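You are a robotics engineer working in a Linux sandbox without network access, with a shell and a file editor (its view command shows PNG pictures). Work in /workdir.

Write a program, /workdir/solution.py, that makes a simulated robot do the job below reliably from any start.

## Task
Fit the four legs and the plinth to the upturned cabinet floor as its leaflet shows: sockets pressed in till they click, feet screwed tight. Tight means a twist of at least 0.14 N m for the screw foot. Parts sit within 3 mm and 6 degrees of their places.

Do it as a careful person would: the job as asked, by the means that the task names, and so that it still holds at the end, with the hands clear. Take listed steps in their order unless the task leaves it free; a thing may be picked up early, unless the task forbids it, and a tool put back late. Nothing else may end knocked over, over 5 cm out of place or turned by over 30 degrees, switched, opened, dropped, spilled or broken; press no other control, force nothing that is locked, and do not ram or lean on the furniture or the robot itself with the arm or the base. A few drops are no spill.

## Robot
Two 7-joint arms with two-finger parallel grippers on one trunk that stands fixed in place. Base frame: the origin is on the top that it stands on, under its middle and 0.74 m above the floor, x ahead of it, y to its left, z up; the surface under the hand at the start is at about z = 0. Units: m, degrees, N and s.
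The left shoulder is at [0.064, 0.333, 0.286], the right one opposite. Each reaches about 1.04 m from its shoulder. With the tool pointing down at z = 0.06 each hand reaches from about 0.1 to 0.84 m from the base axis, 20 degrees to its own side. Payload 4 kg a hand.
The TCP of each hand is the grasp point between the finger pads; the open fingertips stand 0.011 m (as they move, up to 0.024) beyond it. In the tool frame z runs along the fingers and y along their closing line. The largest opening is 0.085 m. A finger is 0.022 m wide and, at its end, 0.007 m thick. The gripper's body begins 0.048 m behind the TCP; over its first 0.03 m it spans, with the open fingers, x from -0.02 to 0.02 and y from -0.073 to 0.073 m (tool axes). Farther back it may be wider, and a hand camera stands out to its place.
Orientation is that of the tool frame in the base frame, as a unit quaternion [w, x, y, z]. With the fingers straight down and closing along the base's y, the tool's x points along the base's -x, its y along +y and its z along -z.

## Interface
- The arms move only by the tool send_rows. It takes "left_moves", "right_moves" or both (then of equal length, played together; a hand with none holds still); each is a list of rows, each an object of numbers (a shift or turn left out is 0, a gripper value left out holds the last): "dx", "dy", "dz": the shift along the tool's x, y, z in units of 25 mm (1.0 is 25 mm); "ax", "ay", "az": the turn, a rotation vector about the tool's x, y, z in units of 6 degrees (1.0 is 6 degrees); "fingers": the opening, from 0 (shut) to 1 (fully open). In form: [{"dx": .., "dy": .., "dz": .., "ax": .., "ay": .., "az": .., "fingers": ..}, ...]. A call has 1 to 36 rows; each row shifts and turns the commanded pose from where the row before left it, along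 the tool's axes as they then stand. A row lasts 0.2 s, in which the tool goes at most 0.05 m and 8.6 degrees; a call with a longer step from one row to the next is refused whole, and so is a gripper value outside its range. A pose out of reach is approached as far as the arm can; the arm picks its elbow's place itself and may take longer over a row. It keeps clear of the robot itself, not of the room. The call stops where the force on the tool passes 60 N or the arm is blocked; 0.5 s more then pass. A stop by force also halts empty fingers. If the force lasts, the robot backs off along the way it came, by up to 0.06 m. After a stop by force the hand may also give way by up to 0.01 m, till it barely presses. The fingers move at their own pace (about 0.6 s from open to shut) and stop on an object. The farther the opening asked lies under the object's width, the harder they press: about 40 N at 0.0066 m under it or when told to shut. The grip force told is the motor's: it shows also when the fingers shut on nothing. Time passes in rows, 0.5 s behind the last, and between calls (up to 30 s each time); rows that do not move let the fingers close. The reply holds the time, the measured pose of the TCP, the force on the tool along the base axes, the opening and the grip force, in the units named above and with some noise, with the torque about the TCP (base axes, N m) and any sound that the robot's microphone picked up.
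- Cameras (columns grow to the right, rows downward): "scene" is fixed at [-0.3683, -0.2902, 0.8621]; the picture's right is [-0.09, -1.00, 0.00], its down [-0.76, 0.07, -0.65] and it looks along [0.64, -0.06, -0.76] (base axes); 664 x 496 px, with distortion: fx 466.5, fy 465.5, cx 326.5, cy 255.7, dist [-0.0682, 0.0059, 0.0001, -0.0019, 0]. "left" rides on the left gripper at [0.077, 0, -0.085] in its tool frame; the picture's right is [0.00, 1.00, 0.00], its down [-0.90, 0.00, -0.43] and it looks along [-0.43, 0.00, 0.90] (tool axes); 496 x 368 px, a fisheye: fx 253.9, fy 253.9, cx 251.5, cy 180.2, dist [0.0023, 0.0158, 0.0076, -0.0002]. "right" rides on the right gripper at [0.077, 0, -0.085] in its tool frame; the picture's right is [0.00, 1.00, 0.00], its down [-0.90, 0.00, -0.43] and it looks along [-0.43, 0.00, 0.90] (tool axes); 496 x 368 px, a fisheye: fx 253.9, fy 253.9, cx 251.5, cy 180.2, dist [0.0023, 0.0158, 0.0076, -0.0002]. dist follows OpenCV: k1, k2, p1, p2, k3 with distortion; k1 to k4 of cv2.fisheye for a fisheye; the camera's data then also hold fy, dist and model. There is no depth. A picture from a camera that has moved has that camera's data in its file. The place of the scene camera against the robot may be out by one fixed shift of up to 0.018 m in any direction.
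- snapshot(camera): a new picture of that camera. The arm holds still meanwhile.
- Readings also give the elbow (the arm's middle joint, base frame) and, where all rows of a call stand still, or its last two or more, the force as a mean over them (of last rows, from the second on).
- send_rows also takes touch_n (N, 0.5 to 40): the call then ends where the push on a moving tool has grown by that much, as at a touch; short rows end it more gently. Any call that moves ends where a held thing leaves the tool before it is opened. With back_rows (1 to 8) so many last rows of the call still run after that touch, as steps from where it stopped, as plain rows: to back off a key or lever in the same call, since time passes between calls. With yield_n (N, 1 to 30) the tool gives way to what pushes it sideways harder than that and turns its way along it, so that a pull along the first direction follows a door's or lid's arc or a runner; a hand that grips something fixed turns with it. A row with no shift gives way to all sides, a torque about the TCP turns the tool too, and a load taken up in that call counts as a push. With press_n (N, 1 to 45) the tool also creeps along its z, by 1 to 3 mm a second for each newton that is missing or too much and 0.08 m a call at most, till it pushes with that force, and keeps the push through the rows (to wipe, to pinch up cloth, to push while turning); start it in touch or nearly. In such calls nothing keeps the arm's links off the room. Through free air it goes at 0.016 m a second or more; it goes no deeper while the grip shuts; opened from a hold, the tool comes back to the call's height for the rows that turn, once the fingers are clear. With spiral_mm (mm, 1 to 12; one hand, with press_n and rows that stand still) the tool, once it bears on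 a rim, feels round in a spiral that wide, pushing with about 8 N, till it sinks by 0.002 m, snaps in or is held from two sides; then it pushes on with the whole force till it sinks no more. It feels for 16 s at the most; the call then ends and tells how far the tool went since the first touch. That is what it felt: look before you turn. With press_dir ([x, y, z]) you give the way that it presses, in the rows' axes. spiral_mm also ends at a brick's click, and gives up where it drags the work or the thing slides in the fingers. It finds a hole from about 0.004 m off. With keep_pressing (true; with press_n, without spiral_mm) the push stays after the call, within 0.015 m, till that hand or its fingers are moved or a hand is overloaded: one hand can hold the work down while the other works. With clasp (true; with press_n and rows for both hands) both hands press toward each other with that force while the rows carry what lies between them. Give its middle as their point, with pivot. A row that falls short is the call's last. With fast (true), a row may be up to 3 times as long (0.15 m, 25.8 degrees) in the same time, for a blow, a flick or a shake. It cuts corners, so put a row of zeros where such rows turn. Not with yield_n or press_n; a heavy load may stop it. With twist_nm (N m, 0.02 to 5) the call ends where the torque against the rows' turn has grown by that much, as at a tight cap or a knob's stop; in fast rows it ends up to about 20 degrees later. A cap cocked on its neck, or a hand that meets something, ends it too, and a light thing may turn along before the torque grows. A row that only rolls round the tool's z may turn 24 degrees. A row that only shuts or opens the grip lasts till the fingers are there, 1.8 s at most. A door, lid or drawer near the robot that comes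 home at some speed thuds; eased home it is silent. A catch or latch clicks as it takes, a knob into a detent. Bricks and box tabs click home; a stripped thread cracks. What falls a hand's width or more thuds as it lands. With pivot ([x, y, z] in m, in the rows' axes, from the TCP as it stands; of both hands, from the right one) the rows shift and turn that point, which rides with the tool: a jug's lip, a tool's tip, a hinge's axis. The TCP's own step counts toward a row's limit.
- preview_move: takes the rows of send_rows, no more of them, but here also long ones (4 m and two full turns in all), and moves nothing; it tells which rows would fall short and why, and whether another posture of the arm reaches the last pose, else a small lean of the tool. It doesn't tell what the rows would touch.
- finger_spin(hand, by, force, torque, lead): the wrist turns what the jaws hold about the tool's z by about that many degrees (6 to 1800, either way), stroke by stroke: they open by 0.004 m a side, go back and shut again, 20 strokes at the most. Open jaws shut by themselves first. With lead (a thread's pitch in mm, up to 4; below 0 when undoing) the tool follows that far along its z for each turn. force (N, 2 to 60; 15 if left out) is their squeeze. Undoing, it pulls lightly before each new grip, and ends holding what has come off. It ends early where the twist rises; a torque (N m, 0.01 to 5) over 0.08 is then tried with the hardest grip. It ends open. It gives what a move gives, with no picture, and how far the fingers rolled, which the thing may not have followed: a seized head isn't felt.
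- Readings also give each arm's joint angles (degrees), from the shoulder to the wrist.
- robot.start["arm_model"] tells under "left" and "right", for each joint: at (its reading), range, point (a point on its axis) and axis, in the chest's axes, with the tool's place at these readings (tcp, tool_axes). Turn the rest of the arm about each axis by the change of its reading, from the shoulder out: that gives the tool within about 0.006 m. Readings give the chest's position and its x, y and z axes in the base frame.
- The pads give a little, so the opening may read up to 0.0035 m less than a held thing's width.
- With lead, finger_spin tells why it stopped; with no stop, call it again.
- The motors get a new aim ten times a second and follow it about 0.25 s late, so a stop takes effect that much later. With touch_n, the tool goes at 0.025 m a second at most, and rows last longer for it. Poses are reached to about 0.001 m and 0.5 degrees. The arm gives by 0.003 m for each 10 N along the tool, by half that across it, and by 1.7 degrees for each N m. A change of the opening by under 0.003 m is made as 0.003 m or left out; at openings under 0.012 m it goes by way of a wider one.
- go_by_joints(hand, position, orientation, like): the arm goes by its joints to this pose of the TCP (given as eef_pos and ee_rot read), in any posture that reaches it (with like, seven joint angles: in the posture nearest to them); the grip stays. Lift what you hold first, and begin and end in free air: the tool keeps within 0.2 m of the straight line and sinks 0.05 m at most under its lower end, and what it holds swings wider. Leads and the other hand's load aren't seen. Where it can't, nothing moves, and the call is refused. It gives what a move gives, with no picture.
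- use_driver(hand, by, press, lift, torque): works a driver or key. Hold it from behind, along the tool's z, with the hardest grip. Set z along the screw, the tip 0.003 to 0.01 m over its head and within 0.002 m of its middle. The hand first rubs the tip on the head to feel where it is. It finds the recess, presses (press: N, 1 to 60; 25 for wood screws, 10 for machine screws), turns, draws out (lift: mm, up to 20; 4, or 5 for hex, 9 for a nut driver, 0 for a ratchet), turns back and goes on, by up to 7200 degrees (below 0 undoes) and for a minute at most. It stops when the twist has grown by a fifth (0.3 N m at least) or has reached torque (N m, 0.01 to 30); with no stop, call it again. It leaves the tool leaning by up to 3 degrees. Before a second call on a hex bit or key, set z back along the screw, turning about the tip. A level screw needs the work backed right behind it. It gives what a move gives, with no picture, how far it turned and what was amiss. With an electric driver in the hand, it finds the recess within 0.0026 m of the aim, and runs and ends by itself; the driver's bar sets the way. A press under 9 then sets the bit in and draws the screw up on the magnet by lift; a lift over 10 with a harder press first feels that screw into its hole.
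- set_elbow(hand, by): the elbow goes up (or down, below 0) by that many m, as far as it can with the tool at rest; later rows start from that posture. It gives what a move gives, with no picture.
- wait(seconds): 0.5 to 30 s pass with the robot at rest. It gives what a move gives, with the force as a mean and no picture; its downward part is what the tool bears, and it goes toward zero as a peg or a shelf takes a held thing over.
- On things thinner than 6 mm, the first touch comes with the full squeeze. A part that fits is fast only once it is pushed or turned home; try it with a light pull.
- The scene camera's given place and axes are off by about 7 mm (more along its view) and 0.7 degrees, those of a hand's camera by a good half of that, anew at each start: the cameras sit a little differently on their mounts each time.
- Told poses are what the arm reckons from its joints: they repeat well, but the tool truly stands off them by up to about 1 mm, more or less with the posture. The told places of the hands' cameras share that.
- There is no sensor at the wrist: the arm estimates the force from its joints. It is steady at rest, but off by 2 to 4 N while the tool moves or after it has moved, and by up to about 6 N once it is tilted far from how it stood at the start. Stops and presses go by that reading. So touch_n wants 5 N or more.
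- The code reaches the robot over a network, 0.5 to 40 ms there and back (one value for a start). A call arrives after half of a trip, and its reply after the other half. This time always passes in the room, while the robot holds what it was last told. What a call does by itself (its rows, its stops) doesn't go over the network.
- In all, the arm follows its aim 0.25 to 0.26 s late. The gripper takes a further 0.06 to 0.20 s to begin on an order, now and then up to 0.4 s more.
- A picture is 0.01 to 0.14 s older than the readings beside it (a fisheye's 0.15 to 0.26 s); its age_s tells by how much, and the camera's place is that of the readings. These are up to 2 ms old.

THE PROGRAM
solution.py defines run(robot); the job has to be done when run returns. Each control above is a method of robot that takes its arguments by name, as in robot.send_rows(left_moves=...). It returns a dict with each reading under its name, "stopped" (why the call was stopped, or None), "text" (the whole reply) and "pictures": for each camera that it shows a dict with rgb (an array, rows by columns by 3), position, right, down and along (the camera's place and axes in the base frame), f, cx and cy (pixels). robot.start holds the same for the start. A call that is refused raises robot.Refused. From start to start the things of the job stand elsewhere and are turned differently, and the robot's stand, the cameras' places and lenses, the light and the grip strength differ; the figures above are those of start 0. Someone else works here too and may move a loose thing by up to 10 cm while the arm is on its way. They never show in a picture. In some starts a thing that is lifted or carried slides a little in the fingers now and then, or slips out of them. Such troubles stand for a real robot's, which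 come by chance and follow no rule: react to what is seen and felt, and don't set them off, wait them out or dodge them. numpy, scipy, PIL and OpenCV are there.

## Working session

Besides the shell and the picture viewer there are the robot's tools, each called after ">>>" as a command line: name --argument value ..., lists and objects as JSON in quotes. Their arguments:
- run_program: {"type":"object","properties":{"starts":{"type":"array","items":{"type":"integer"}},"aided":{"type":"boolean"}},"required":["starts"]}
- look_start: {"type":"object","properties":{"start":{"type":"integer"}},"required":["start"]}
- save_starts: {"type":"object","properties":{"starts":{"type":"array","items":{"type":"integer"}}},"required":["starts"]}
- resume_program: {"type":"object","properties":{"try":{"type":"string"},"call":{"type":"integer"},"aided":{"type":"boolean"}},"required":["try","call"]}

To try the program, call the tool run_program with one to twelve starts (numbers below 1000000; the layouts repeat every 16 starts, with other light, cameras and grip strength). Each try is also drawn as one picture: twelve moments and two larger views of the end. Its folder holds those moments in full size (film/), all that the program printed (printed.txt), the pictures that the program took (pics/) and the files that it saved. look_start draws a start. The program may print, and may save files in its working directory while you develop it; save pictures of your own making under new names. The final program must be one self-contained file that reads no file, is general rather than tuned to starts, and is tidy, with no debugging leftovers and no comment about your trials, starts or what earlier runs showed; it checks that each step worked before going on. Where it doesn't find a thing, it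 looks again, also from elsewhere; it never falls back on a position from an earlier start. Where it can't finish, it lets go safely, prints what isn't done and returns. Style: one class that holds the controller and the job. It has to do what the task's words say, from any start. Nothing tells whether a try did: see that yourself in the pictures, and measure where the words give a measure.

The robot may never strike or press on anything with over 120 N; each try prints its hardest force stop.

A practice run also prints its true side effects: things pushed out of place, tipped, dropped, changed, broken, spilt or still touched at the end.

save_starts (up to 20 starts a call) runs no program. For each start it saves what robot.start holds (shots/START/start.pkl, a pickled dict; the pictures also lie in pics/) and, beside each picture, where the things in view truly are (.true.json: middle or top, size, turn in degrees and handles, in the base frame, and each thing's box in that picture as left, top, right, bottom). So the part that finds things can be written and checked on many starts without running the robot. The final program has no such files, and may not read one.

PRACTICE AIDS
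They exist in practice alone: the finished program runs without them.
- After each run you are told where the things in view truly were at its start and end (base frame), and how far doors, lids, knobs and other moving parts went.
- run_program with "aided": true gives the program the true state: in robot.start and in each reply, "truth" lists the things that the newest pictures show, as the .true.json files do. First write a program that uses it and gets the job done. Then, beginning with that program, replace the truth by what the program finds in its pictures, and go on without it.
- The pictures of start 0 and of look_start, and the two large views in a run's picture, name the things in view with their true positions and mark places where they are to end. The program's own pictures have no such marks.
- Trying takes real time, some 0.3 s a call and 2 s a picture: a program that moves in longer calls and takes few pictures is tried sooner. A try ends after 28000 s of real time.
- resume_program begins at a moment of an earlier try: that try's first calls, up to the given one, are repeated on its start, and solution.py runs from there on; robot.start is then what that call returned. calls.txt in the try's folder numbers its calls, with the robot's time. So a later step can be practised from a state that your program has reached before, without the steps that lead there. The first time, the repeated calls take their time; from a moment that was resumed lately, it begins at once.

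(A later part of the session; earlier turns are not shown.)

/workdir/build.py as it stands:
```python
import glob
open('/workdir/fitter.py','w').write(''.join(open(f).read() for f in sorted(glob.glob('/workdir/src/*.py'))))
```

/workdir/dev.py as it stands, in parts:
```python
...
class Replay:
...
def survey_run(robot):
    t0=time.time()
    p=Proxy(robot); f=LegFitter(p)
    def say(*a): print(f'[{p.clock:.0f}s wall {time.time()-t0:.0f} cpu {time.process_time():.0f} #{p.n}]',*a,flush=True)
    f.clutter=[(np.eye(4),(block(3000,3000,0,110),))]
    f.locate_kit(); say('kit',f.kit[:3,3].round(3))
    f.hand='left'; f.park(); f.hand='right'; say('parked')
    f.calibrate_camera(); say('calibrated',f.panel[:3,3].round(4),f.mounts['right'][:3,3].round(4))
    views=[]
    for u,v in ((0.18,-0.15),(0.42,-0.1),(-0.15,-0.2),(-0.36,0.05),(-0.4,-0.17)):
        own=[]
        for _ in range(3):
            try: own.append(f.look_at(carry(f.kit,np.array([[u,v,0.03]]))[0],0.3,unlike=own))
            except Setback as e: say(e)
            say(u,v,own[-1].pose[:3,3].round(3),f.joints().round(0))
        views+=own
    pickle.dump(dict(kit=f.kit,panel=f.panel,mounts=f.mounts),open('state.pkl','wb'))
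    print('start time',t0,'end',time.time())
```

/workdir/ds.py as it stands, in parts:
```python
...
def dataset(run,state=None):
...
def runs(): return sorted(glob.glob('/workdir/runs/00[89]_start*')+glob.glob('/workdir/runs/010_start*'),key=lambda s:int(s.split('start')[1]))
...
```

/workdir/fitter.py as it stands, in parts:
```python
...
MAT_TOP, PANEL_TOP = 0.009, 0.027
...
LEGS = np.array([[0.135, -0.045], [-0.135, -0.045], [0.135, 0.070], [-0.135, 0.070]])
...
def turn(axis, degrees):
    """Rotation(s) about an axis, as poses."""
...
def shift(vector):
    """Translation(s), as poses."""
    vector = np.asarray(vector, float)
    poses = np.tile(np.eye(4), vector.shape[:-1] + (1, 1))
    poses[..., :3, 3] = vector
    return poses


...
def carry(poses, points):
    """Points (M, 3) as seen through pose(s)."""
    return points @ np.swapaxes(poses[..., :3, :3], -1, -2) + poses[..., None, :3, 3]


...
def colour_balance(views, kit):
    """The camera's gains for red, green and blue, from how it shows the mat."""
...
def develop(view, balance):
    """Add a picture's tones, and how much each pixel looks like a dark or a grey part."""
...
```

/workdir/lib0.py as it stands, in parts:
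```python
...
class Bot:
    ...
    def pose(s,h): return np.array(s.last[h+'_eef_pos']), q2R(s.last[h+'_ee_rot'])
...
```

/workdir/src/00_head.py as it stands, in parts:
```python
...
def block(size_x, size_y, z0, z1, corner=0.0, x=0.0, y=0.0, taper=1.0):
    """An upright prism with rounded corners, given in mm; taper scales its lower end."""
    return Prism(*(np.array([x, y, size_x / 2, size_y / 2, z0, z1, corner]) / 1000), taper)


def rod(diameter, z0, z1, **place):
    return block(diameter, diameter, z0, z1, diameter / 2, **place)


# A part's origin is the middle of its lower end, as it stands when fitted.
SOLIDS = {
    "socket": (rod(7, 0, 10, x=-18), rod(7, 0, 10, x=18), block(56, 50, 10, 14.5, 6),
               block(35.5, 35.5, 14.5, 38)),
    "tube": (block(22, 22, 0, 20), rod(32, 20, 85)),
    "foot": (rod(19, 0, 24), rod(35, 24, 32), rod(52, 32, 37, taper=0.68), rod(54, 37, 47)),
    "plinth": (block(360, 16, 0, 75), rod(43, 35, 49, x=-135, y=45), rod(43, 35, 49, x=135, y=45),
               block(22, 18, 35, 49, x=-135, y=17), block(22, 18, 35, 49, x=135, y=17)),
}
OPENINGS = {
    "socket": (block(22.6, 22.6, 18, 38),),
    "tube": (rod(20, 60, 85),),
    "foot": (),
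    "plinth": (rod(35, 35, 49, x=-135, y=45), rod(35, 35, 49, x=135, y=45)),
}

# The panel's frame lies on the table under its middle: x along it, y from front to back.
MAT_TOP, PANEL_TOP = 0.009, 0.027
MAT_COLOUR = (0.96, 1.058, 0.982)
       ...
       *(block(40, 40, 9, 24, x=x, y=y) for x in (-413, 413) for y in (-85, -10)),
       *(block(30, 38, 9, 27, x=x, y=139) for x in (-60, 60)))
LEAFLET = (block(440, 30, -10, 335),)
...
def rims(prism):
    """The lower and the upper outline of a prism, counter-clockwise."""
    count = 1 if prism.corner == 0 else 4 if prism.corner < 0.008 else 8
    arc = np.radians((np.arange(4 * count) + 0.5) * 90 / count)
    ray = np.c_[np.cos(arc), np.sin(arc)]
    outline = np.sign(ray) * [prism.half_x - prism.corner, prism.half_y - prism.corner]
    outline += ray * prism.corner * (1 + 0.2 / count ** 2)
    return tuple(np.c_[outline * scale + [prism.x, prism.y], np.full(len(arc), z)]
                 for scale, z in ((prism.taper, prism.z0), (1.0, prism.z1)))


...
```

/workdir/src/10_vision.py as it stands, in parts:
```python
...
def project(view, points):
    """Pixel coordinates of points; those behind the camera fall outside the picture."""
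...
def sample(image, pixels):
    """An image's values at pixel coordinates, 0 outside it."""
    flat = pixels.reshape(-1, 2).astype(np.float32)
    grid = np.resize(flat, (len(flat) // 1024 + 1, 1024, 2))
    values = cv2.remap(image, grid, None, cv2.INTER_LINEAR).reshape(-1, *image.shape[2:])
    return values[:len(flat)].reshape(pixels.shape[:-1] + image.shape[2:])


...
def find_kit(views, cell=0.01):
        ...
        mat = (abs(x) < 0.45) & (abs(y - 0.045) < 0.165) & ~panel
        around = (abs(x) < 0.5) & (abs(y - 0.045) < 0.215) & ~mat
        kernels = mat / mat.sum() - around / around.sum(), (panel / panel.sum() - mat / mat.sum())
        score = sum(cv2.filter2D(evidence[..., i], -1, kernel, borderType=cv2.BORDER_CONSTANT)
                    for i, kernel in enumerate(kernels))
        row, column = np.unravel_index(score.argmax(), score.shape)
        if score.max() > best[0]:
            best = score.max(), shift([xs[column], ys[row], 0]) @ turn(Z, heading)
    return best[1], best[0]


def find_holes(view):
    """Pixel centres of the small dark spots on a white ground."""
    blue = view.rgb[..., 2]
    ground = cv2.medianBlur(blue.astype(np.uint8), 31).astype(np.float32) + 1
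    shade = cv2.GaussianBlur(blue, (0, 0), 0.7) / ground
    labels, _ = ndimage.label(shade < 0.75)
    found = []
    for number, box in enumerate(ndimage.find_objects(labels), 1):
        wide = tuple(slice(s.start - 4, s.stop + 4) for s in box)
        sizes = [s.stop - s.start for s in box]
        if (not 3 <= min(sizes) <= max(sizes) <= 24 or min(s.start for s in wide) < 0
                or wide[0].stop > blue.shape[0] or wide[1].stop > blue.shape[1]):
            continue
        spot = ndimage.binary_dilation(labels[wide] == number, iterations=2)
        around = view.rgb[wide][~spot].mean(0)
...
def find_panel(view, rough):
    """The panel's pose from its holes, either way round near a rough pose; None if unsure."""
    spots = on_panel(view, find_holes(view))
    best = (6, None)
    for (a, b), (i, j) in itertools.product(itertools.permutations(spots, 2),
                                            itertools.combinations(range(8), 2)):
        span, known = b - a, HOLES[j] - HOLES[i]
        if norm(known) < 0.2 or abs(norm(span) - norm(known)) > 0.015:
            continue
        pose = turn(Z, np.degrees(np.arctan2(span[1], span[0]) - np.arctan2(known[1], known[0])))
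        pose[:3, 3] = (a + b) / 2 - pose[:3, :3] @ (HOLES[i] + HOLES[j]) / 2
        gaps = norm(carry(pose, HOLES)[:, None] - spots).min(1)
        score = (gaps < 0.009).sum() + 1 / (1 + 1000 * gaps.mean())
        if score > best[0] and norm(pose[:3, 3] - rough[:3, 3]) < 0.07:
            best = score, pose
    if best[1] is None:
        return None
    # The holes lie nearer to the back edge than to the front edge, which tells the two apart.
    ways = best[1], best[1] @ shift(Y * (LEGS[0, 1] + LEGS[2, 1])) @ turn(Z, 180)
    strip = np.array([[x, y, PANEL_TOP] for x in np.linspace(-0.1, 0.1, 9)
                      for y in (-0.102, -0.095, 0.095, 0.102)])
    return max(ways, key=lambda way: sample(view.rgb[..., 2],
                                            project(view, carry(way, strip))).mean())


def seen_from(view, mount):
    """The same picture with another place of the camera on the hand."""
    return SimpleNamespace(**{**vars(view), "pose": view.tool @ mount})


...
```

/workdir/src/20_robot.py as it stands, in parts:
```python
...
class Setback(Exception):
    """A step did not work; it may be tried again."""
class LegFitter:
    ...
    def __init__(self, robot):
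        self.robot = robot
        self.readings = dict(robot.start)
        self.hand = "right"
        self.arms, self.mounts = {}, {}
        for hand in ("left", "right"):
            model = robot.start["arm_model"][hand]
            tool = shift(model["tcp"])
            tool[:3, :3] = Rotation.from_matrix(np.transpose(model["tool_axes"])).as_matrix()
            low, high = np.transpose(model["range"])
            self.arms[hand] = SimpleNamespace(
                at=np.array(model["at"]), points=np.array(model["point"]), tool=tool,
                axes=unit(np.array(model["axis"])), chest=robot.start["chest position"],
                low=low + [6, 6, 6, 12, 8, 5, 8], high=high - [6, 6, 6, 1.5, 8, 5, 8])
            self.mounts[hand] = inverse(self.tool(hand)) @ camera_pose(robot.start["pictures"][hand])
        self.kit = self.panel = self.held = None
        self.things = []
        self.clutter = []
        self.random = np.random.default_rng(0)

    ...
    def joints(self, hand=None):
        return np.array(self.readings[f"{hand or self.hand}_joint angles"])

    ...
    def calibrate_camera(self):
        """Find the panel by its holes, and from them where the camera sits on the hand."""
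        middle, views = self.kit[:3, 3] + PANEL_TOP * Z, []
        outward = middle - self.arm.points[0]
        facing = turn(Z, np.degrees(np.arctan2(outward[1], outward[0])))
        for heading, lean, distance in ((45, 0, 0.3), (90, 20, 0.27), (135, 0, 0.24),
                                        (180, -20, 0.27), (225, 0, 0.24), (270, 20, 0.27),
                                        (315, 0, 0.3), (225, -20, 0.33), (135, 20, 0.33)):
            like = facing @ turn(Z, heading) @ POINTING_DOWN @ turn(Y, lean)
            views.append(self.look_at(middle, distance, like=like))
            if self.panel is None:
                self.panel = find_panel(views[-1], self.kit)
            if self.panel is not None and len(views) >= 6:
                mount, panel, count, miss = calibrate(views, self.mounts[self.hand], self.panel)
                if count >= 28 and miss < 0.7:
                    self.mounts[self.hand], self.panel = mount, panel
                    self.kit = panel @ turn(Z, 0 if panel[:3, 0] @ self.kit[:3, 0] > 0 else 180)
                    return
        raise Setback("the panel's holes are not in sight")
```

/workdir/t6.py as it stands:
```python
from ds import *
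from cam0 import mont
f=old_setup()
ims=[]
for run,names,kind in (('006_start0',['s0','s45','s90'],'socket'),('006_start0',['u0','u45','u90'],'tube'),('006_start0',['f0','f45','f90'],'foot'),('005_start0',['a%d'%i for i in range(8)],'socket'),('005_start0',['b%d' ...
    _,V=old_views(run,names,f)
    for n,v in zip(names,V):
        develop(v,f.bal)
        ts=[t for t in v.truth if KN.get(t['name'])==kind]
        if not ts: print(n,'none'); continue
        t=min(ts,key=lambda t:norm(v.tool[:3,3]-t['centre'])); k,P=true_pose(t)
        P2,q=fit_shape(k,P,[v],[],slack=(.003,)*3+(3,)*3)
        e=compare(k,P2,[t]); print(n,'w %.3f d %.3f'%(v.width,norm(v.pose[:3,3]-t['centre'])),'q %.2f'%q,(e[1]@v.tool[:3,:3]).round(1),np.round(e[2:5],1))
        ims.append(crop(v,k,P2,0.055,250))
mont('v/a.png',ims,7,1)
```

View /workdir/v/a.png

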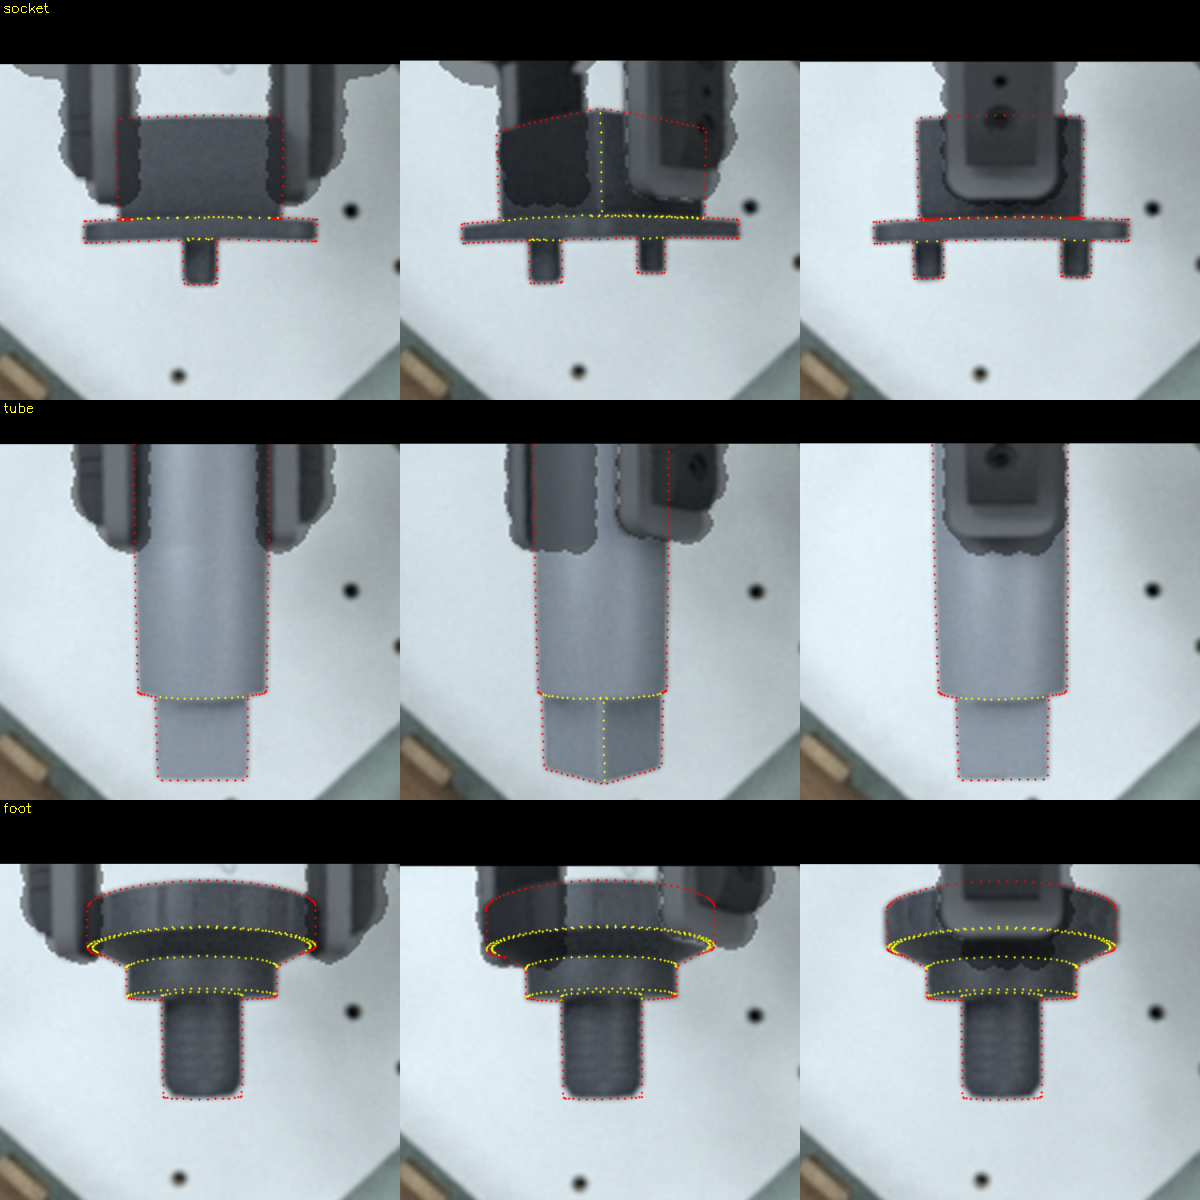

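```bash
cd /workdir && python3 - <<'E'
s=open('/workdir/src/00_head.py').read()
old=s[s.index("SOLIDS = {"):s.index("# The panel's frame")]
s=s.replace(old,'''SOLIDS = {
    "socket": (rod(7.3, 0, 10, x=-18), rod(7.3, 0, 10, x=18), block(55.8, 49.8, 10, 14.5, 8),
               block(35.3, 35.3, 14.5, 37.6)),
    "tube": (block(21.6, 21.6, 0, 20.5), rod(31.8, 20.5, 85)),
    "foot": (rod(19.2, 0, 25), rod(35.8, 25, 32.3), rod(52, 32.3, 37.2, taper=0.69),
             rod(53.9, 37.2, 47)),
    "plinth": (block(359.6, 14, 0, 75), *(rod(41.8, 36, 49, x=x, y=47) for x in (-135, 135)),
               *(block(23.6, 22, 36, 49, x=x, y=18) for x in (-135, 135))),
}
OPENINGS = {
    "socket": (block(23, 23, 18, 37.6),),
    "tube": (rod(20, 60, 85),),
    "foot": (),
    "plinth": tuple(rod(33.4, 36, 49, x=x, y=47) for x in (-135, 135)),
}

''')
s=s.replace("4 if prism.corner < 0.008 else 8","4 if prism.corner < 0.009 else 8")
s=s.replace("*(block(30, 38, 9, 27, x=x, y=139) for x in (-60, 60)))","*(block(30, 7, 9, 22, x=x, y=y) for x in (-60, 60) for y in (123, 149)))")
open('/workdir/src/00_head.py','w').write(s)
E
python3 build.py; sed -i "s/(('006_start0',\['s0'.*'foot'),('005_start0',\['a%d/(('005_start0',['a%d/" t6.py; python3 t6.py
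```

```text
a0 w 0.085 d 0.153 q 0.77 [-0.4 -0.3  0.3] [1.3 0.  0.2]
a1 w 0.085 d 0.153 q 0.76 [-0.8 -0.4  0.6] [1.2 0.  0.2]
a2 w 0.036 d 0.138 q 0.69 [-0.1 -0.1  1.1] [2.  0.  0.3]
a3 w 0.036 d 0.138 q 0.72 [-0.8  0.5  0.8] [1.6 0.  0.1]
a4 w 0.036 d 0.137 q 0.72 [-1.1  0.3  1.4] [ 1.7  1.  -0.2]
a5 w 0.036 d 0.138 q 0.69 [-0.4  0.2  0.4] [ 1.3  1.  -0. ]
a6 w 0.036 d 0.138 q 0.67 [-0.   0.3  0.7] [0.8 1.  0.2]
a7 w 0.085 d 0.157 q 0.78 [-0.9  0.1  1.3] [1.1 0.  0.1]
b0 w 0.085 d 0.258 q 0.82 [-0.1 -0.7 -0. ] [ 0.1  0.  -0.7]
b1 w 0.085 d 0.193 q 0.81 [-0.2 -0.4  0.3] [ 0.4  0.  -0.3]
b2 w 0.060 d 0.148 q 0.85 [-0.5 -0.4  0.1] [0.5 0.  0.4]
b3 w 0.030 d 0.148 q 0.78 [-0.6 -0.2  0.4] [0.5 0.  0.3]
b4 w 0.030 d 0.149 q 0.86 [ 0.5 -0.1 -0.2] [ 0.6  0.  -0. ]
b5 w 0.030 d 0.149 q 0.87 [-0.3  0.7 -0.7] [0.7 0.  0.2]
b6 w 0.030 d 0.148 q 0.76 [ 0.1 -0.1  0.3] [ 0.4  0.  -0.2]
b7 w 0.030 d 0.148 q 0.51 [ 0.3 -0.1 -0.2] [0.2 0.  0.6]
b8 w 0.085 d 0.222 q 0.64 [ 0.8  0.4 -0.3] [0.1 0.  0.1]
c0 w 0.085 d 0.265 q 0.89 [-0.5  0.8  1.7] [3.  0.  0.1]
c1 w 0.085 d 0.173 q 0.82 [0.4 0.6 0.4] [ 0.1  0.  -0.2]
c2 w 0.085 d 0.140 q 0.66 [0.6 0.5 0.1] [ 0.2  0.  -0.3]
c3 w 0.053 d 0.140 q 0.66 [-1.   0.4  1.7] [ 2.1  0.  -0.2]
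c4 w 0.053 d 0.141 q 0.70 [-0.9  0.   0.9] [1.6 0.  0.3]
c5 w 0.053 d 0.140 q 0.75 [-0.7  0.2  1.1] [ 0.3  0.  -0.2]
c6 w 0.053 d 0.140 q 0.73 [-0.6  0.4  0.7] [ 0.4  0.  -0.3]
```

```bash
cd /workdir && python3 - <<'E'
s=open('/workdir/src/10_vision.py').read()
old=s[s.index("    if best[1] is None:\n        return None\n    # The holes"):s.index("def seen_from")]
s=s.replace(old,'''    return best[1]


def right_way_round(views, panel):
    """The holes lie nearer to the panel's back edge than to its front, which tells the two apart."""
    ways = panel, panel @ shift(Y * (LEGS[0, 1] + LEGS[2, 1])) @ turn(Z, 180)
    strip = np.array([[x, y, PANEL_TOP] for x in np.linspace(-0.1, 0.1, 9) for y in (-0.1, -0.092)])

    def whiteness(way):
        pixels = [project(view, carry(way, strip)) for view in views]
        return np.median(np.concatenate([sample(view.rgb[..., 2], where)[sample(view.free, where) > 0]
                                         for view, where in zip(views, pixels)]))

    return max(ways, key=whiteness)


''')
open('/workdir/src/10_vision.py','w').write(s)
s=open('/workdir/src/20_robot.py').read()
old=s[s.index("                    self.mounts[self.hand], self.panel = mount, panel"):s.index("        raise Setback(\"the panel's holes")]
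s=s.replace(old,'''                    views = [seen_from(view, mount) for view in views]
                    self.mounts[self.hand], self.panel = mount, right_way_round(views, panel)
                    agrees = self.panel[:3, 0] @ self.kit[:3, 0] > 0
                    self.kit = self.panel @ turn(Z, 0 if agrees else 180)
                    self.balance = colour_balance(views, self.kit)
                    return [develop(view, self.balance) for view in views]
''')
s=s.replace("self.kit = self.panel = self.held = None","self.kit = self.panel = self.balance = self.held = None")
open('/workdir/src/20_robot.py','w').write(s)
s=open('/workdir/dev.py').read()
s=s.replace("            say(u,v,own[-1].pose[:3,3].round(3),f.joints().round(0))\n","").replace("    print('start time',t0,'end',time.time())\n","").replace("; say('kit',f.kit[:3,3].round(3))","").replace("; say('parked')","")
open('/workdir/dev.py','w').write(s)
E
python3 build.py; python3 - <<'E'
from ds import *
for run in runs():
    f,V,T=dataset(run); P=right_way_round(V[:6],f.panel); print(run[-7:],P[:3,3].round(3),P[:2,0].round(2))
E
```

```text
_start0 [ 0.417 -0.347  0.   ] [ 0.71 -0.71]
_start1 [ 0.417 -0.347 -0.   ] [ 0.71 -0.71]
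_start2 [ 0.417 -0.347  0.   ] [ 0.71 -0.71]
_start3 [ 0.416 -0.346  0.   ] [ 0.71 -0.7 ]
_start4 [ 0.419 -0.347 -0.   ] [ 0.7  -0.71]
_start5 [ 0.453 -0.311 -0.   ] [ 0.71 -0.71]
_start6 [ 0.417 -0.346  0.   ] [ 0.71 -0.71]
_start7 [ 0.417 -0.347 -0.   ] [ 0.71 -0.7 ]
_start8 [ 0.417 -0.347 -0.   ] [ 0.71 -0.71]
```

>>> run_program --starts '[9,10,11,12,13,14,15]' --aided true

```text
start 9: the program ran to its end; ended at 99 s after 70 calls; force stops 0; side effects: none; picture: runs/010_start9/film.png
truly, at the start (base frame, m): leg tube middle [0.175, -0.057, 0.052], turned 169.0 degrees; leg tube middle [0.548, -0.768, 0.043], turned -174.0 degrees; leg tube middle [0.354, -0.087, 0.052], turned -7.0 degrees; leg tube middle [0.698, -0.687, 0.052], turned 158.0 degrees; plinth board middle [0.535, -0.229, 0.047], turned -45.0 degrees; leg socket middle [0.154, -0.287, 0.019], turned 78.0 degrees; leg socket middle [0.51, -0.644, 0.019], turned 37.0 degrees; leg socket middle [0.185, -0.172, 0.028], turned -171.0 degrees; leg socket middle [0.591, -0.704, 0.019], turned -57.0 degrees; screw foot middle [0.034, -0.206, 0.024], turned 148.0 degrees; screw foot middle [0.587, -0.523, 0.035], turned -45.0 degrees; screw foot middle [0.271, -0.05, 0.033], turned -59.0 degrees; screw foot middle [0.648, -0.585, 0.035], turned -45.0 degrees; leg leaflet middle [0.643, -0.121, 0.133], turned -45.0 degrees; cabinet floor panel middle [0.417, -0.347, 0.018], turned -45.0 degrees; leg kit board middle [0.449, -0.315, 0.018], turned -45.0 degrees
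truly, at the end (base frame, m): leg tube middle [0.175, -0.057, 0.052], turned 169.0 degrees; leg tube middle [0.548, -0.768, 0.043], turned -174.0 degrees; leg tube middle [0.354, -0.087, 0.052], turned -7.0 degrees; leg tube middle [0.698, -0.687, 0.052], turned 158.0 degrees; plinth board middle [0.535, -0.229, 0.047], turned -45.0 degrees; leg socket middle [0.154, -0.287, 0.019], turned 78.0 degrees; leg socket middle [0.51, -0.644, 0.019], turned 37.0 degrees; leg socket middle [0.185, -0.172, 0.028], turned -171.0 degrees; leg socket middle [0.591, -0.704, 0.019], turned -57.0 degrees; screw foot middle [0.034, -0.206, 0.024], turned 148.0 degrees; screw foot middle [0.587, -0.523, 0.035], turned -45.0 degrees; screw foot middle [0.271, -0.05, 0.033], turned -59.0 degrees; screw foot middle [0.648, -0.585, 0.035], turned -45.0 degrees; cabinet floor panel middle [0.417, -0.347, 0.018], turned -45.0 degrees; leg kit board middle [0.449, -0.315, 0.018], turned -45.0 degrees
[32s wall 60 cpu 2 #21] calibrated [ 4.173e-01 -3.463e-01 -1.000e-04] [ 0.0753  0.0022 -0.0816]

start 10: the program ran to its end; ended at 99 s after 74 calls; force stops 0; side effects: none; picture: runs/010_start10/film.png
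truly, at the start (base frame, m): leg tube middle [0.279, -0.038, 0.052], turned -75.0 degrees; leg tube middle [0.687, -0.708, 0.052], turned 87.0 degrees; leg tube middle [0.003, -0.145, 0.016], turned -48.0 degrees; leg tube middle [0.583, -0.715, 0.043], turned -5.0 degrees; plinth board middle [0.571, -0.193, 0.047], turned -45.0 degrees; leg socket middle [0.143, -0.255, 0.019], turned 26.0 degrees; leg socket middle [0.446, -0.527, 0.019], turned -43.0 degrees; leg socket middle [0.105, -0.163, 0.019], turned -114.0 degrees; leg socket middle [0.621, -0.649, 0.024], turned -48.0 degrees; screw foot middle [0.249, -0.181, 0.033], turned 161.0 degrees; screw foot middle [0.622, -0.488, 0.035], turned -45.0 degrees; screw foot middle [0.361, -0.073, 0.033], turned 28.0 degrees; screw foot middle [0.718, -0.588, 0.033], turned -133.0 degrees; cabinet floor panel middle [0.453, -0.311, 0.018], turned -45.0 degrees; leg kit board middle [0.484, -0.279, 0.018], turned -45.0 degrees; leg leaflet middle [0.678, -0.086, 0.133], turned -45.0 degrees
truly, at the end (base frame, m): leg tube middle [0.279, -0.038, 0.052], turned -75.0 degrees; leg tube middle [0.687, -0.708, 0.052], turned 87.0 degrees; leg tube middle [0.003, -0.145, 0.016], turned -48.0 degrees; leg tube middle [0.583, -0.715, 0.043], turned -5.0 degrees; plinth board middle [0.571, -0.193, 0.047], turned -45.0 degrees; leg socket middle [0.143, -0.255, 0.019], turned 26.0 degrees; leg socket middle [0.446, -0.527, 0.019], turned -43.0 degrees; leg socket middle [0.105, -0.163, 0.019], turned -114.0 degrees; leg socket middle [0.621, -0.649, 0.024], turned -48.0 degrees; screw foot middle [0.249, -0.181, 0.033], turned 161.0 degrees; screw foot middle [0.622, -0.488, 0.035], turned -45.0 degrees; screw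 foot middle [0.361, -0.073, 0.033], turned 28.0 degrees; screw foot middle [0.718, -0.588, 0.033], turned -133.0 degrees; yellow t-shirt middle [-0.196, 0.042, 0.032], its own corners (two of the hem, then the upper outer ends) [[-0.137, -0.011, 0.001], [-0.194, 0.034, 0.001], [-0.161, 0.146, 0.001], [-0.212, -0.052, 0.001]], the middle of its top edge [-0.239, 0.117, 0.005], 20% lying open
[32s wall 59 cpu 2 #21] calibrated [ 0.4531 -0.3106  0.    ] [ 0.0758 -0.0039 -0.0819]
Taking another way, as go_by_joints was refused: it found no way there; nothing moved
Taking another way, as go_by_joints was refused: it found no way there; nothing moved
Taking another way, as go_by_joints was refused: it found no way there; nothing moved

start 11: the program ran to its end; ended at 112 s after 75 calls; force stops 0; side effects: none; picture: runs/010_start11/film.png
truly, at the start (base frame, m): leg tube middle [0.291, -0.045, 0.052], turned -143.0 degrees; leg tube middle [0.611, -0.778, 0.016], turned -46.0 degrees; leg tube middle [0.213, -0.025, 0.052], turned -61.0 degrees; leg tube middle [0.702, -0.646, 0.052], turned -45.0 degrees; plinth board middle [0.535, -0.229, 0.047], turned -45.0 degrees; leg socket middle [-0.015, -0.165, 0.019], turned -2.0 degrees; leg socket middle [0.489, -0.628, 0.019], turned -75.0 degrees; leg socket middle [0.121, 0.036, 0.019], turned -75.0 degrees; leg socket middle [0.573, -0.705, 0.019], turned -20.0 degrees; screw foot middle [0.219, -0.379, 0.024], turned -76.0 degrees; screw foot middle [0.587, -0.523, 0.035], turned -45.0 degrees; screw foot middle [0.26, -0.129, 0.033], turned -57.0 degrees; screw foot middle [0.648, -0.585, 0.035], turned -45.0 degrees; cabinet floor panel middle [0.417, -0.347, 0.018], turned -45.0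 degrees; leg kit board middle [0.449, -0.315, 0.018], turned -45.0 degrees; leg leaflet middle [0.643, -0.121, 0.133], turned -45.0 degrees
truly, at the end (base frame, m): leg tube middle [0.291, -0.045, 0.052], turned -143.0 degrees; leg tube middle [0.611, -0.778, 0.016], turned -46.0 degrees; leg tube middle [0.213, -0.025, 0.052], turned -61.0 degrees; leg tube middle [0.702, -0.646, 0.052], turned -45.0 degrees; plinth board middle [0.535, -0.229, 0.047], turned -45.0 degrees; leg socket middle [-0.015, -0.165, 0.019], turned -2.0 degrees; leg socket middle [0.489, -0.628, 0.019], turned -75.0 degrees; leg socket middle [0.121, 0.036, 0.019], turned -75.0 degrees; leg socket middle [0.573, -0.705, 0.019], turned -20.0 degrees; screw foot middle [0.219, -0.379, 0.024], turned -76.0 degrees; screw foot middle [0.587, -0.523, 0.035], turned -45.0 degrees; screw foot middle [0.26, -0.129, 0.033], turned -57.0 degrees; screw foot middle [0.648, -0.585, 0.035], turned -45.0 degrees; yellow t-shirt middle [-0.232, 0.006, 0.032], its own corners (two of the hem, then the upper outer ends) [[-0.172, -0.046, 0.001], [-0.229, -0.001, 0.001], [-0.197, 0.111, 0.001], [-0.247, -0.087, 0.001]], the middle of its top edge [-0.275, 0.081, 0.005], 20% lying open
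[32s wall 61 cpu 2 #21] calibrated [ 4.171e-01 -3.466e-01  1.000e-04] [ 0.0784  0.0018 -0.0915]
Taking another way, as go_by_joints was refused: it found no way there; nothing moved

start 12: the program ran to its end; ended at 100 s after 71 calls; force stops 0; side effects: none; picture: runs/010_start12/film.png
truly, at the start (base frame, m): leg tube middle [0.305, -0.081, 0.052], turned -56.0 degrees; leg tube middle [0.522, -0.764, 0.043], turned -44.0 degrees; leg tube middle [0.77, -0.748, 0.016], turned 60.0 degrees; plinth board middle [0.552, -0.246, 0.047], turned -45.0 degrees; leg socket middle [0.011, -0.196, 0.019], turned 44.0 degrees; leg socket middle [0.435, -0.619, 0.019], turned -138.0 degrees; leg socket middle [0.189, -0.361, 0.019], turned -156.0 degrees; leg socket middle [0.555, -0.691, 0.019], turned -45.0 degrees; screw foot middle [0.279, -0.163, 0.033], turned -149.0 degrees; screw foot middle [0.587, -0.523, 0.035], turned -45.0 degrees; screw foot middle [0.226, -0.034, 0.033], turned 86.0 degrees; screw foot middle [0.658, -0.633, 0.033], turned -20.0 degrees; leg leaflet middle [0.643, -0.121, 0.133], turned -45.0 degrees; cabinet floor panel middle [0.417, -0.347, 0.018], turned -45.0 degrees; leg kit board middle [0.449, -0.315, 0.018], turned -45.0 degrees
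truly, at the end (base frame, m): leg tube middle [0.305, -0.081, 0.052], turned -56.0 degrees; leg tube middle [0.522, -0.764, 0.043], turned -44.0 degrees; leg tube middle [0.098, -0.131, 0.052], turned -99.0 degrees; leg tube middle [0.77, -0.748, 0.016], turned 60.0 degrees; plinth board middle [0.552, -0.246, 0.047], turned -45.0 degrees; leg socket middle [0.011, -0.196, 0.019], turned 44.0 degrees; leg socket middle [0.435, -0.619, 0.019], turned -138.0 degrees; leg socket middle [0.189, -0.361, 0.019], turned -156.0 degrees; leg socket middle [0.555, -0.691, 0.019], turned -45.0 degrees; screw foot middle [0.279, -0.163, 0.033], turned -149.0 degrees; screw foot middle [0.587, -0.523, 0.035], turned -45.0 degrees; screw foot middle [0.226, -0.034, 0.033], turned 86.0 degrees; screw foot middle [0.658, -0.633, 0.033], turned -20.0 degrees; yellow t-shirt middle [-0.232, 0.006, 0.032], its own corners (two of the hem, then the upper outer ends) [[-0.172, -0.046, 0.001], [-0.229, -0.001, 0.001], [-0.197, 0.111, 0.001], [-0.247, -0.087, 0.001]], the middle of its top edge [-0.275, 0.081, 0.005], 20% lying open
[32s wall 61 cpu 2 #21] calibrated [ 4.175e-01 -3.468e-01 -3.000e-04] [ 0.0801  0.0002 -0.0848]

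start 13: the program ran to its end; ended at 98 s after 67 calls; force stops 0; side effects: none; picture: runs/010_start13/film.png
truly, at the start (base frame, m): leg tube middle [0.213, -0.141, 0.052], turned -157.0 degrees; leg tube middle [0.703, -0.802, 0.016], turned 35.0 degrees; leg tube middle [0.182, -0.072, 0.052], turned -152.0 degrees; leg tube middle [0.567, -0.81, 0.043], turned -146.0 degrees; plinth board middle [0.535, -0.228, 0.047], turned -45.0 degrees; leg socket middle [0.05, -0.204, 0.019], turned 141.0 degrees; leg socket middle [0.424, -0.606, 0.019], turned 74.0 degrees; leg socket middle [0.255, -0.035, 0.028], turned 53.0 degrees; leg socket middle [0.609, -0.662, 0.03], turned 21.0 degrees; screw foot middle [0.314, -0.113, 0.033], turned -4.0 degrees; screw foot middle [0.587, -0.523, 0.035], turned -45.0 degrees; screw foot middle [0.152, -0.009, 0.033], turned 122.0 degrees; screw foot middle [0.648, -0.585, 0.035], turned -45.0 degrees; cabinet floor panel middle [0.417, -0.346, 0.018], turned -45.0 degrees; leg kit board middle [0.449, -0.315, 0.018], turned -45.0 degrees; leg leaflet middle [0.649, -0.124, 0.133], turned -44.0 degrees
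truly, at the end (base frame, m): leg tube middle [0.213, -0.141, 0.052], turned -157.0 degrees; leg tube middle [0.703, -0.802, 0.016], turned 35.0 degrees; leg tube middle [0.182, -0.072, 0.052], turned -152.0 degrees; leg tube middle [0.567, -0.81, 0.043], turned -146.0 degrees; plinth board middle [0.535, -0.228, 0.047], turned -45.0 degrees; leg socket middle [0.05, -0.204, 0.019], turned 141.0 degrees; leg socket middle [0.424, -0.606, 0.019], turned 74.0 degrees; leg socket middle [0.255, -0.035, 0.028], turned 53.0 degrees; leg socket middle [0.609, -0.662, 0.03], turned 21.0 degrees; screw foot middle [0.314, -0.113, 0.033], turned -4.0 degrees; screw foot middle [0.587, -0.523, 0.035], turned -45.0 degrees; screw foot middle [0.152, -0.009, 0.033], turned 122.0 degrees; screw foot middle [0.648, -0.585, 0.035], turned -45.0 degrees; cabinet floor panel middle [0.417, -0.346, 0.018], turned -45.0 degrees; yellow t-shirt middle [-0.232, 0.006, 0.032], its own corners (two of the hem, then the upper outer ends) [[-0.172, -0.047, 0.001], [-0.229, -0.001, 0.001], [-0.197, 0.111, 0.001], [-0.247, -0.087, 0.001]], the middle of its top edge [-0.275, 0.081, 0.005], 20% lying open; leg kit board middle [0.449, -0.315, 0.018], turned -45.0 degrees
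[33s wall 60 cpu 2 #21] calibrated [ 0.4176 -0.3468 -0.0007] [ 0.0816  0.0038 -0.0851]

start 14: the program ran to its end; ended at 99 s after 70 calls; force stops 0; side effects: none; picture: runs/010_start14/film.png
truly, at the start (base frame, m): leg tube middle [0.189, -0.279, 0.052], turned 44.0 degrees; leg tube middle [0.538, -0.749, 0.043], turned 133.0 degrees; leg tube middle [0.139, -0.459, 0.043], turned 22.0 degrees; leg tube middle [0.676, -0.605, 0.052], turned -134.0 degrees; plinth board middle [0.535, -0.228, 0.047], turned -45.0 degrees; leg socket middle [0.098, -0.243, 0.019], turned -132.0 degrees; leg socket middle [0.364, -0.554, 0.019], turned 178.0 degrees; leg socket middle [0.011, -0.18, 0.019], turned -148.0 degrees; leg socket middle [0.625, -0.631, 0.028], turned 139.0 degrees; screw foot middle [0.316, -0.097, 0.033], turned 69.0 degrees; screw foot middle [0.587, -0.523, 0.035], turned -45.0 degrees; screw foot middle [0.175, -0.192, 0.033], turned -16.0 degrees; screw foot middle [0.668, -0.764, 0.018], turned 74.0 degrees; leg leaflet middle [0.643, -0.121, 0.133], turned -45.0 degrees; cabinet floor panel middle [0.417, -0.346, 0.018], turned -45.0 degrees; leg kit board middle [0.449, -0.315, 0.018], turned -45.0 degrees
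truly, at the end (base frame, m): leg tube middle [0.189, -0.279, 0.052], turned 44.0 degrees; leg tube middle [0.538, -0.749, 0.043], turned 133.0 degrees; leg tube middle [0.139, -0.459, 0.043], turned 22.0 degrees; leg tube middle [0.676, -0.605, 0.052], turned -134.0 degrees; plinth board middle [0.535, -0.228, 0.047], turned -45.0 degrees; leg socket middle [0.098, -0.243, 0.019], turned -132.0 degrees; leg socket middle [0.364, -0.554, 0.019], turned 178.0 degrees; leg socket middle [0.011, -0.18, 0.019], turned -148.0 degrees; leg socket middle [0.625, -0.631, 0.028], turned 139.0 degrees; screw foot middle [0.316, -0.097, 0.033], turned 69.0 degrees; screw foot middle [0.587, -0.523, 0.035], turned -45.0 degrees; screw foot middle [0.175, -0.192, 0.033], turned -16.0 degrees; screw foot middle [0.668, -0.764, 0.018], turned 74.0 degrees; yellow t-shirt middle [-0.232, 0.006, 0.032], its own corners (two of the hem, then the upper outer ends) [[-0.172, -0.047, 0.001], [-0.229, -0.001, 0.001], [-0.197, 0.111, 0.001], [-0.247, -0.087, 0.001]], the middle of its top edge [-0.275, 0.081, 0.005], 20% lying open
[32s wall 58 cpu 2 #21] calibrated [ 4.170e-01 -3.464e-01 -4.000e-04] [ 0.0765  0.0009 -0.0861]

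start 15: the program ran to its end; ended at 100 s after 69 calls; force stops 0; side effects: none; picture: runs/010_start15/film.png
truly, at the start (base frame, m): leg tube middle [0.283, -0.132, 0.052], turned -68.0 degrees; leg tube middle [0.517, -0.743, 0.043], turned -84.0 degrees; leg tube middle [-0.072, -0.231, 0.043], turned 29.0 degrees; leg tube middle [0.778, -0.734, 0.016], turned 46.0 degrees; plinth board middle [0.535, -0.229, 0.047], turned -45.0 degrees; leg socket middle [0.276, -0.028, 0.028], turned 11.0 degrees; leg socket middle [0.401, -0.574, 0.019], turned 90.0 degrees; leg socket middle [0.128, -0.116, 0.028], turned -74.0 degrees; leg socket middle [0.59, -0.643, 0.03], turned -45.0 degrees; screw foot middle [0.127, -0.256, 0.021], turned -111.0 degrees; screw foot middle [0.601, -0.781, 0.024], turned -72.0 degrees; screw foot middle [0.04, -0.23, 0.024], turned -57.0 degrees; screw foot middle [0.648, -0.585, 0.035], turned -45.0 degrees; leg leaflet middle [0.643, -0.121, 0.133], turned -45.0 degrees; cabinet floor panel middle [0.417, -0.347, 0.018], turned -45.0 degrees; leg kit board middle [0.449, -0.315, 0.018], turned -45.0 degrees
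truly, at the end (base frame, m): leg tube middle [0.283, -0.132, 0.052], turned -68.0 degrees; leg tube middle [0.517, -0.743, 0.043], turned -84.0 degrees; leg tube middle [-0.072, -0.231, 0.043], turned 29.0 degrees; leg tube middle [0.778, -0.734, 0.016], turned 46.0 degrees; plinth board middle [0.535, -0.229, 0.047], turned -45.0 degrees; leg socket middle [0.276, -0.028, 0.028], turned 11.0 degrees; leg socket middle [0.401, -0.574, 0.019], turned 90.0 degrees; leg socket middle [0.128, -0.116, 0.028], turned -74.0 degrees; leg socket middle [0.59, -0.643, 0.03], turned -45.0 degrees; screw foot middle [0.127, -0.256, 0.021], turned -111.0 degrees; screw foot middle [0.601, -0.781, 0.024], turned -72.0 degrees; screw foot middle [0.04, -0.23, 0.024], turned -57.0 degrees; screw foot middle [0.648, -0.585, 0.035], turned -45.0 degrees; yellow t-shirt middle [-0.232, 0.006, 0.032], its own corners (two of the hem, then the upper outer ends) [[-0.172, -0.046, 0.001], [-0.229, -0.001, 0.001], [-0.197, 0.111, 0.001], [-0.247, -0.087, 0.001]], the middle of its top edge [-0.275, 0.081, 0.005], 20% lying open
[32s wall 62 cpu 2 #21] calibrated [ 4.170e-01 -3.468e-01 -3.000e-04] [ 0.0748  0.0021 -0.0814]
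```

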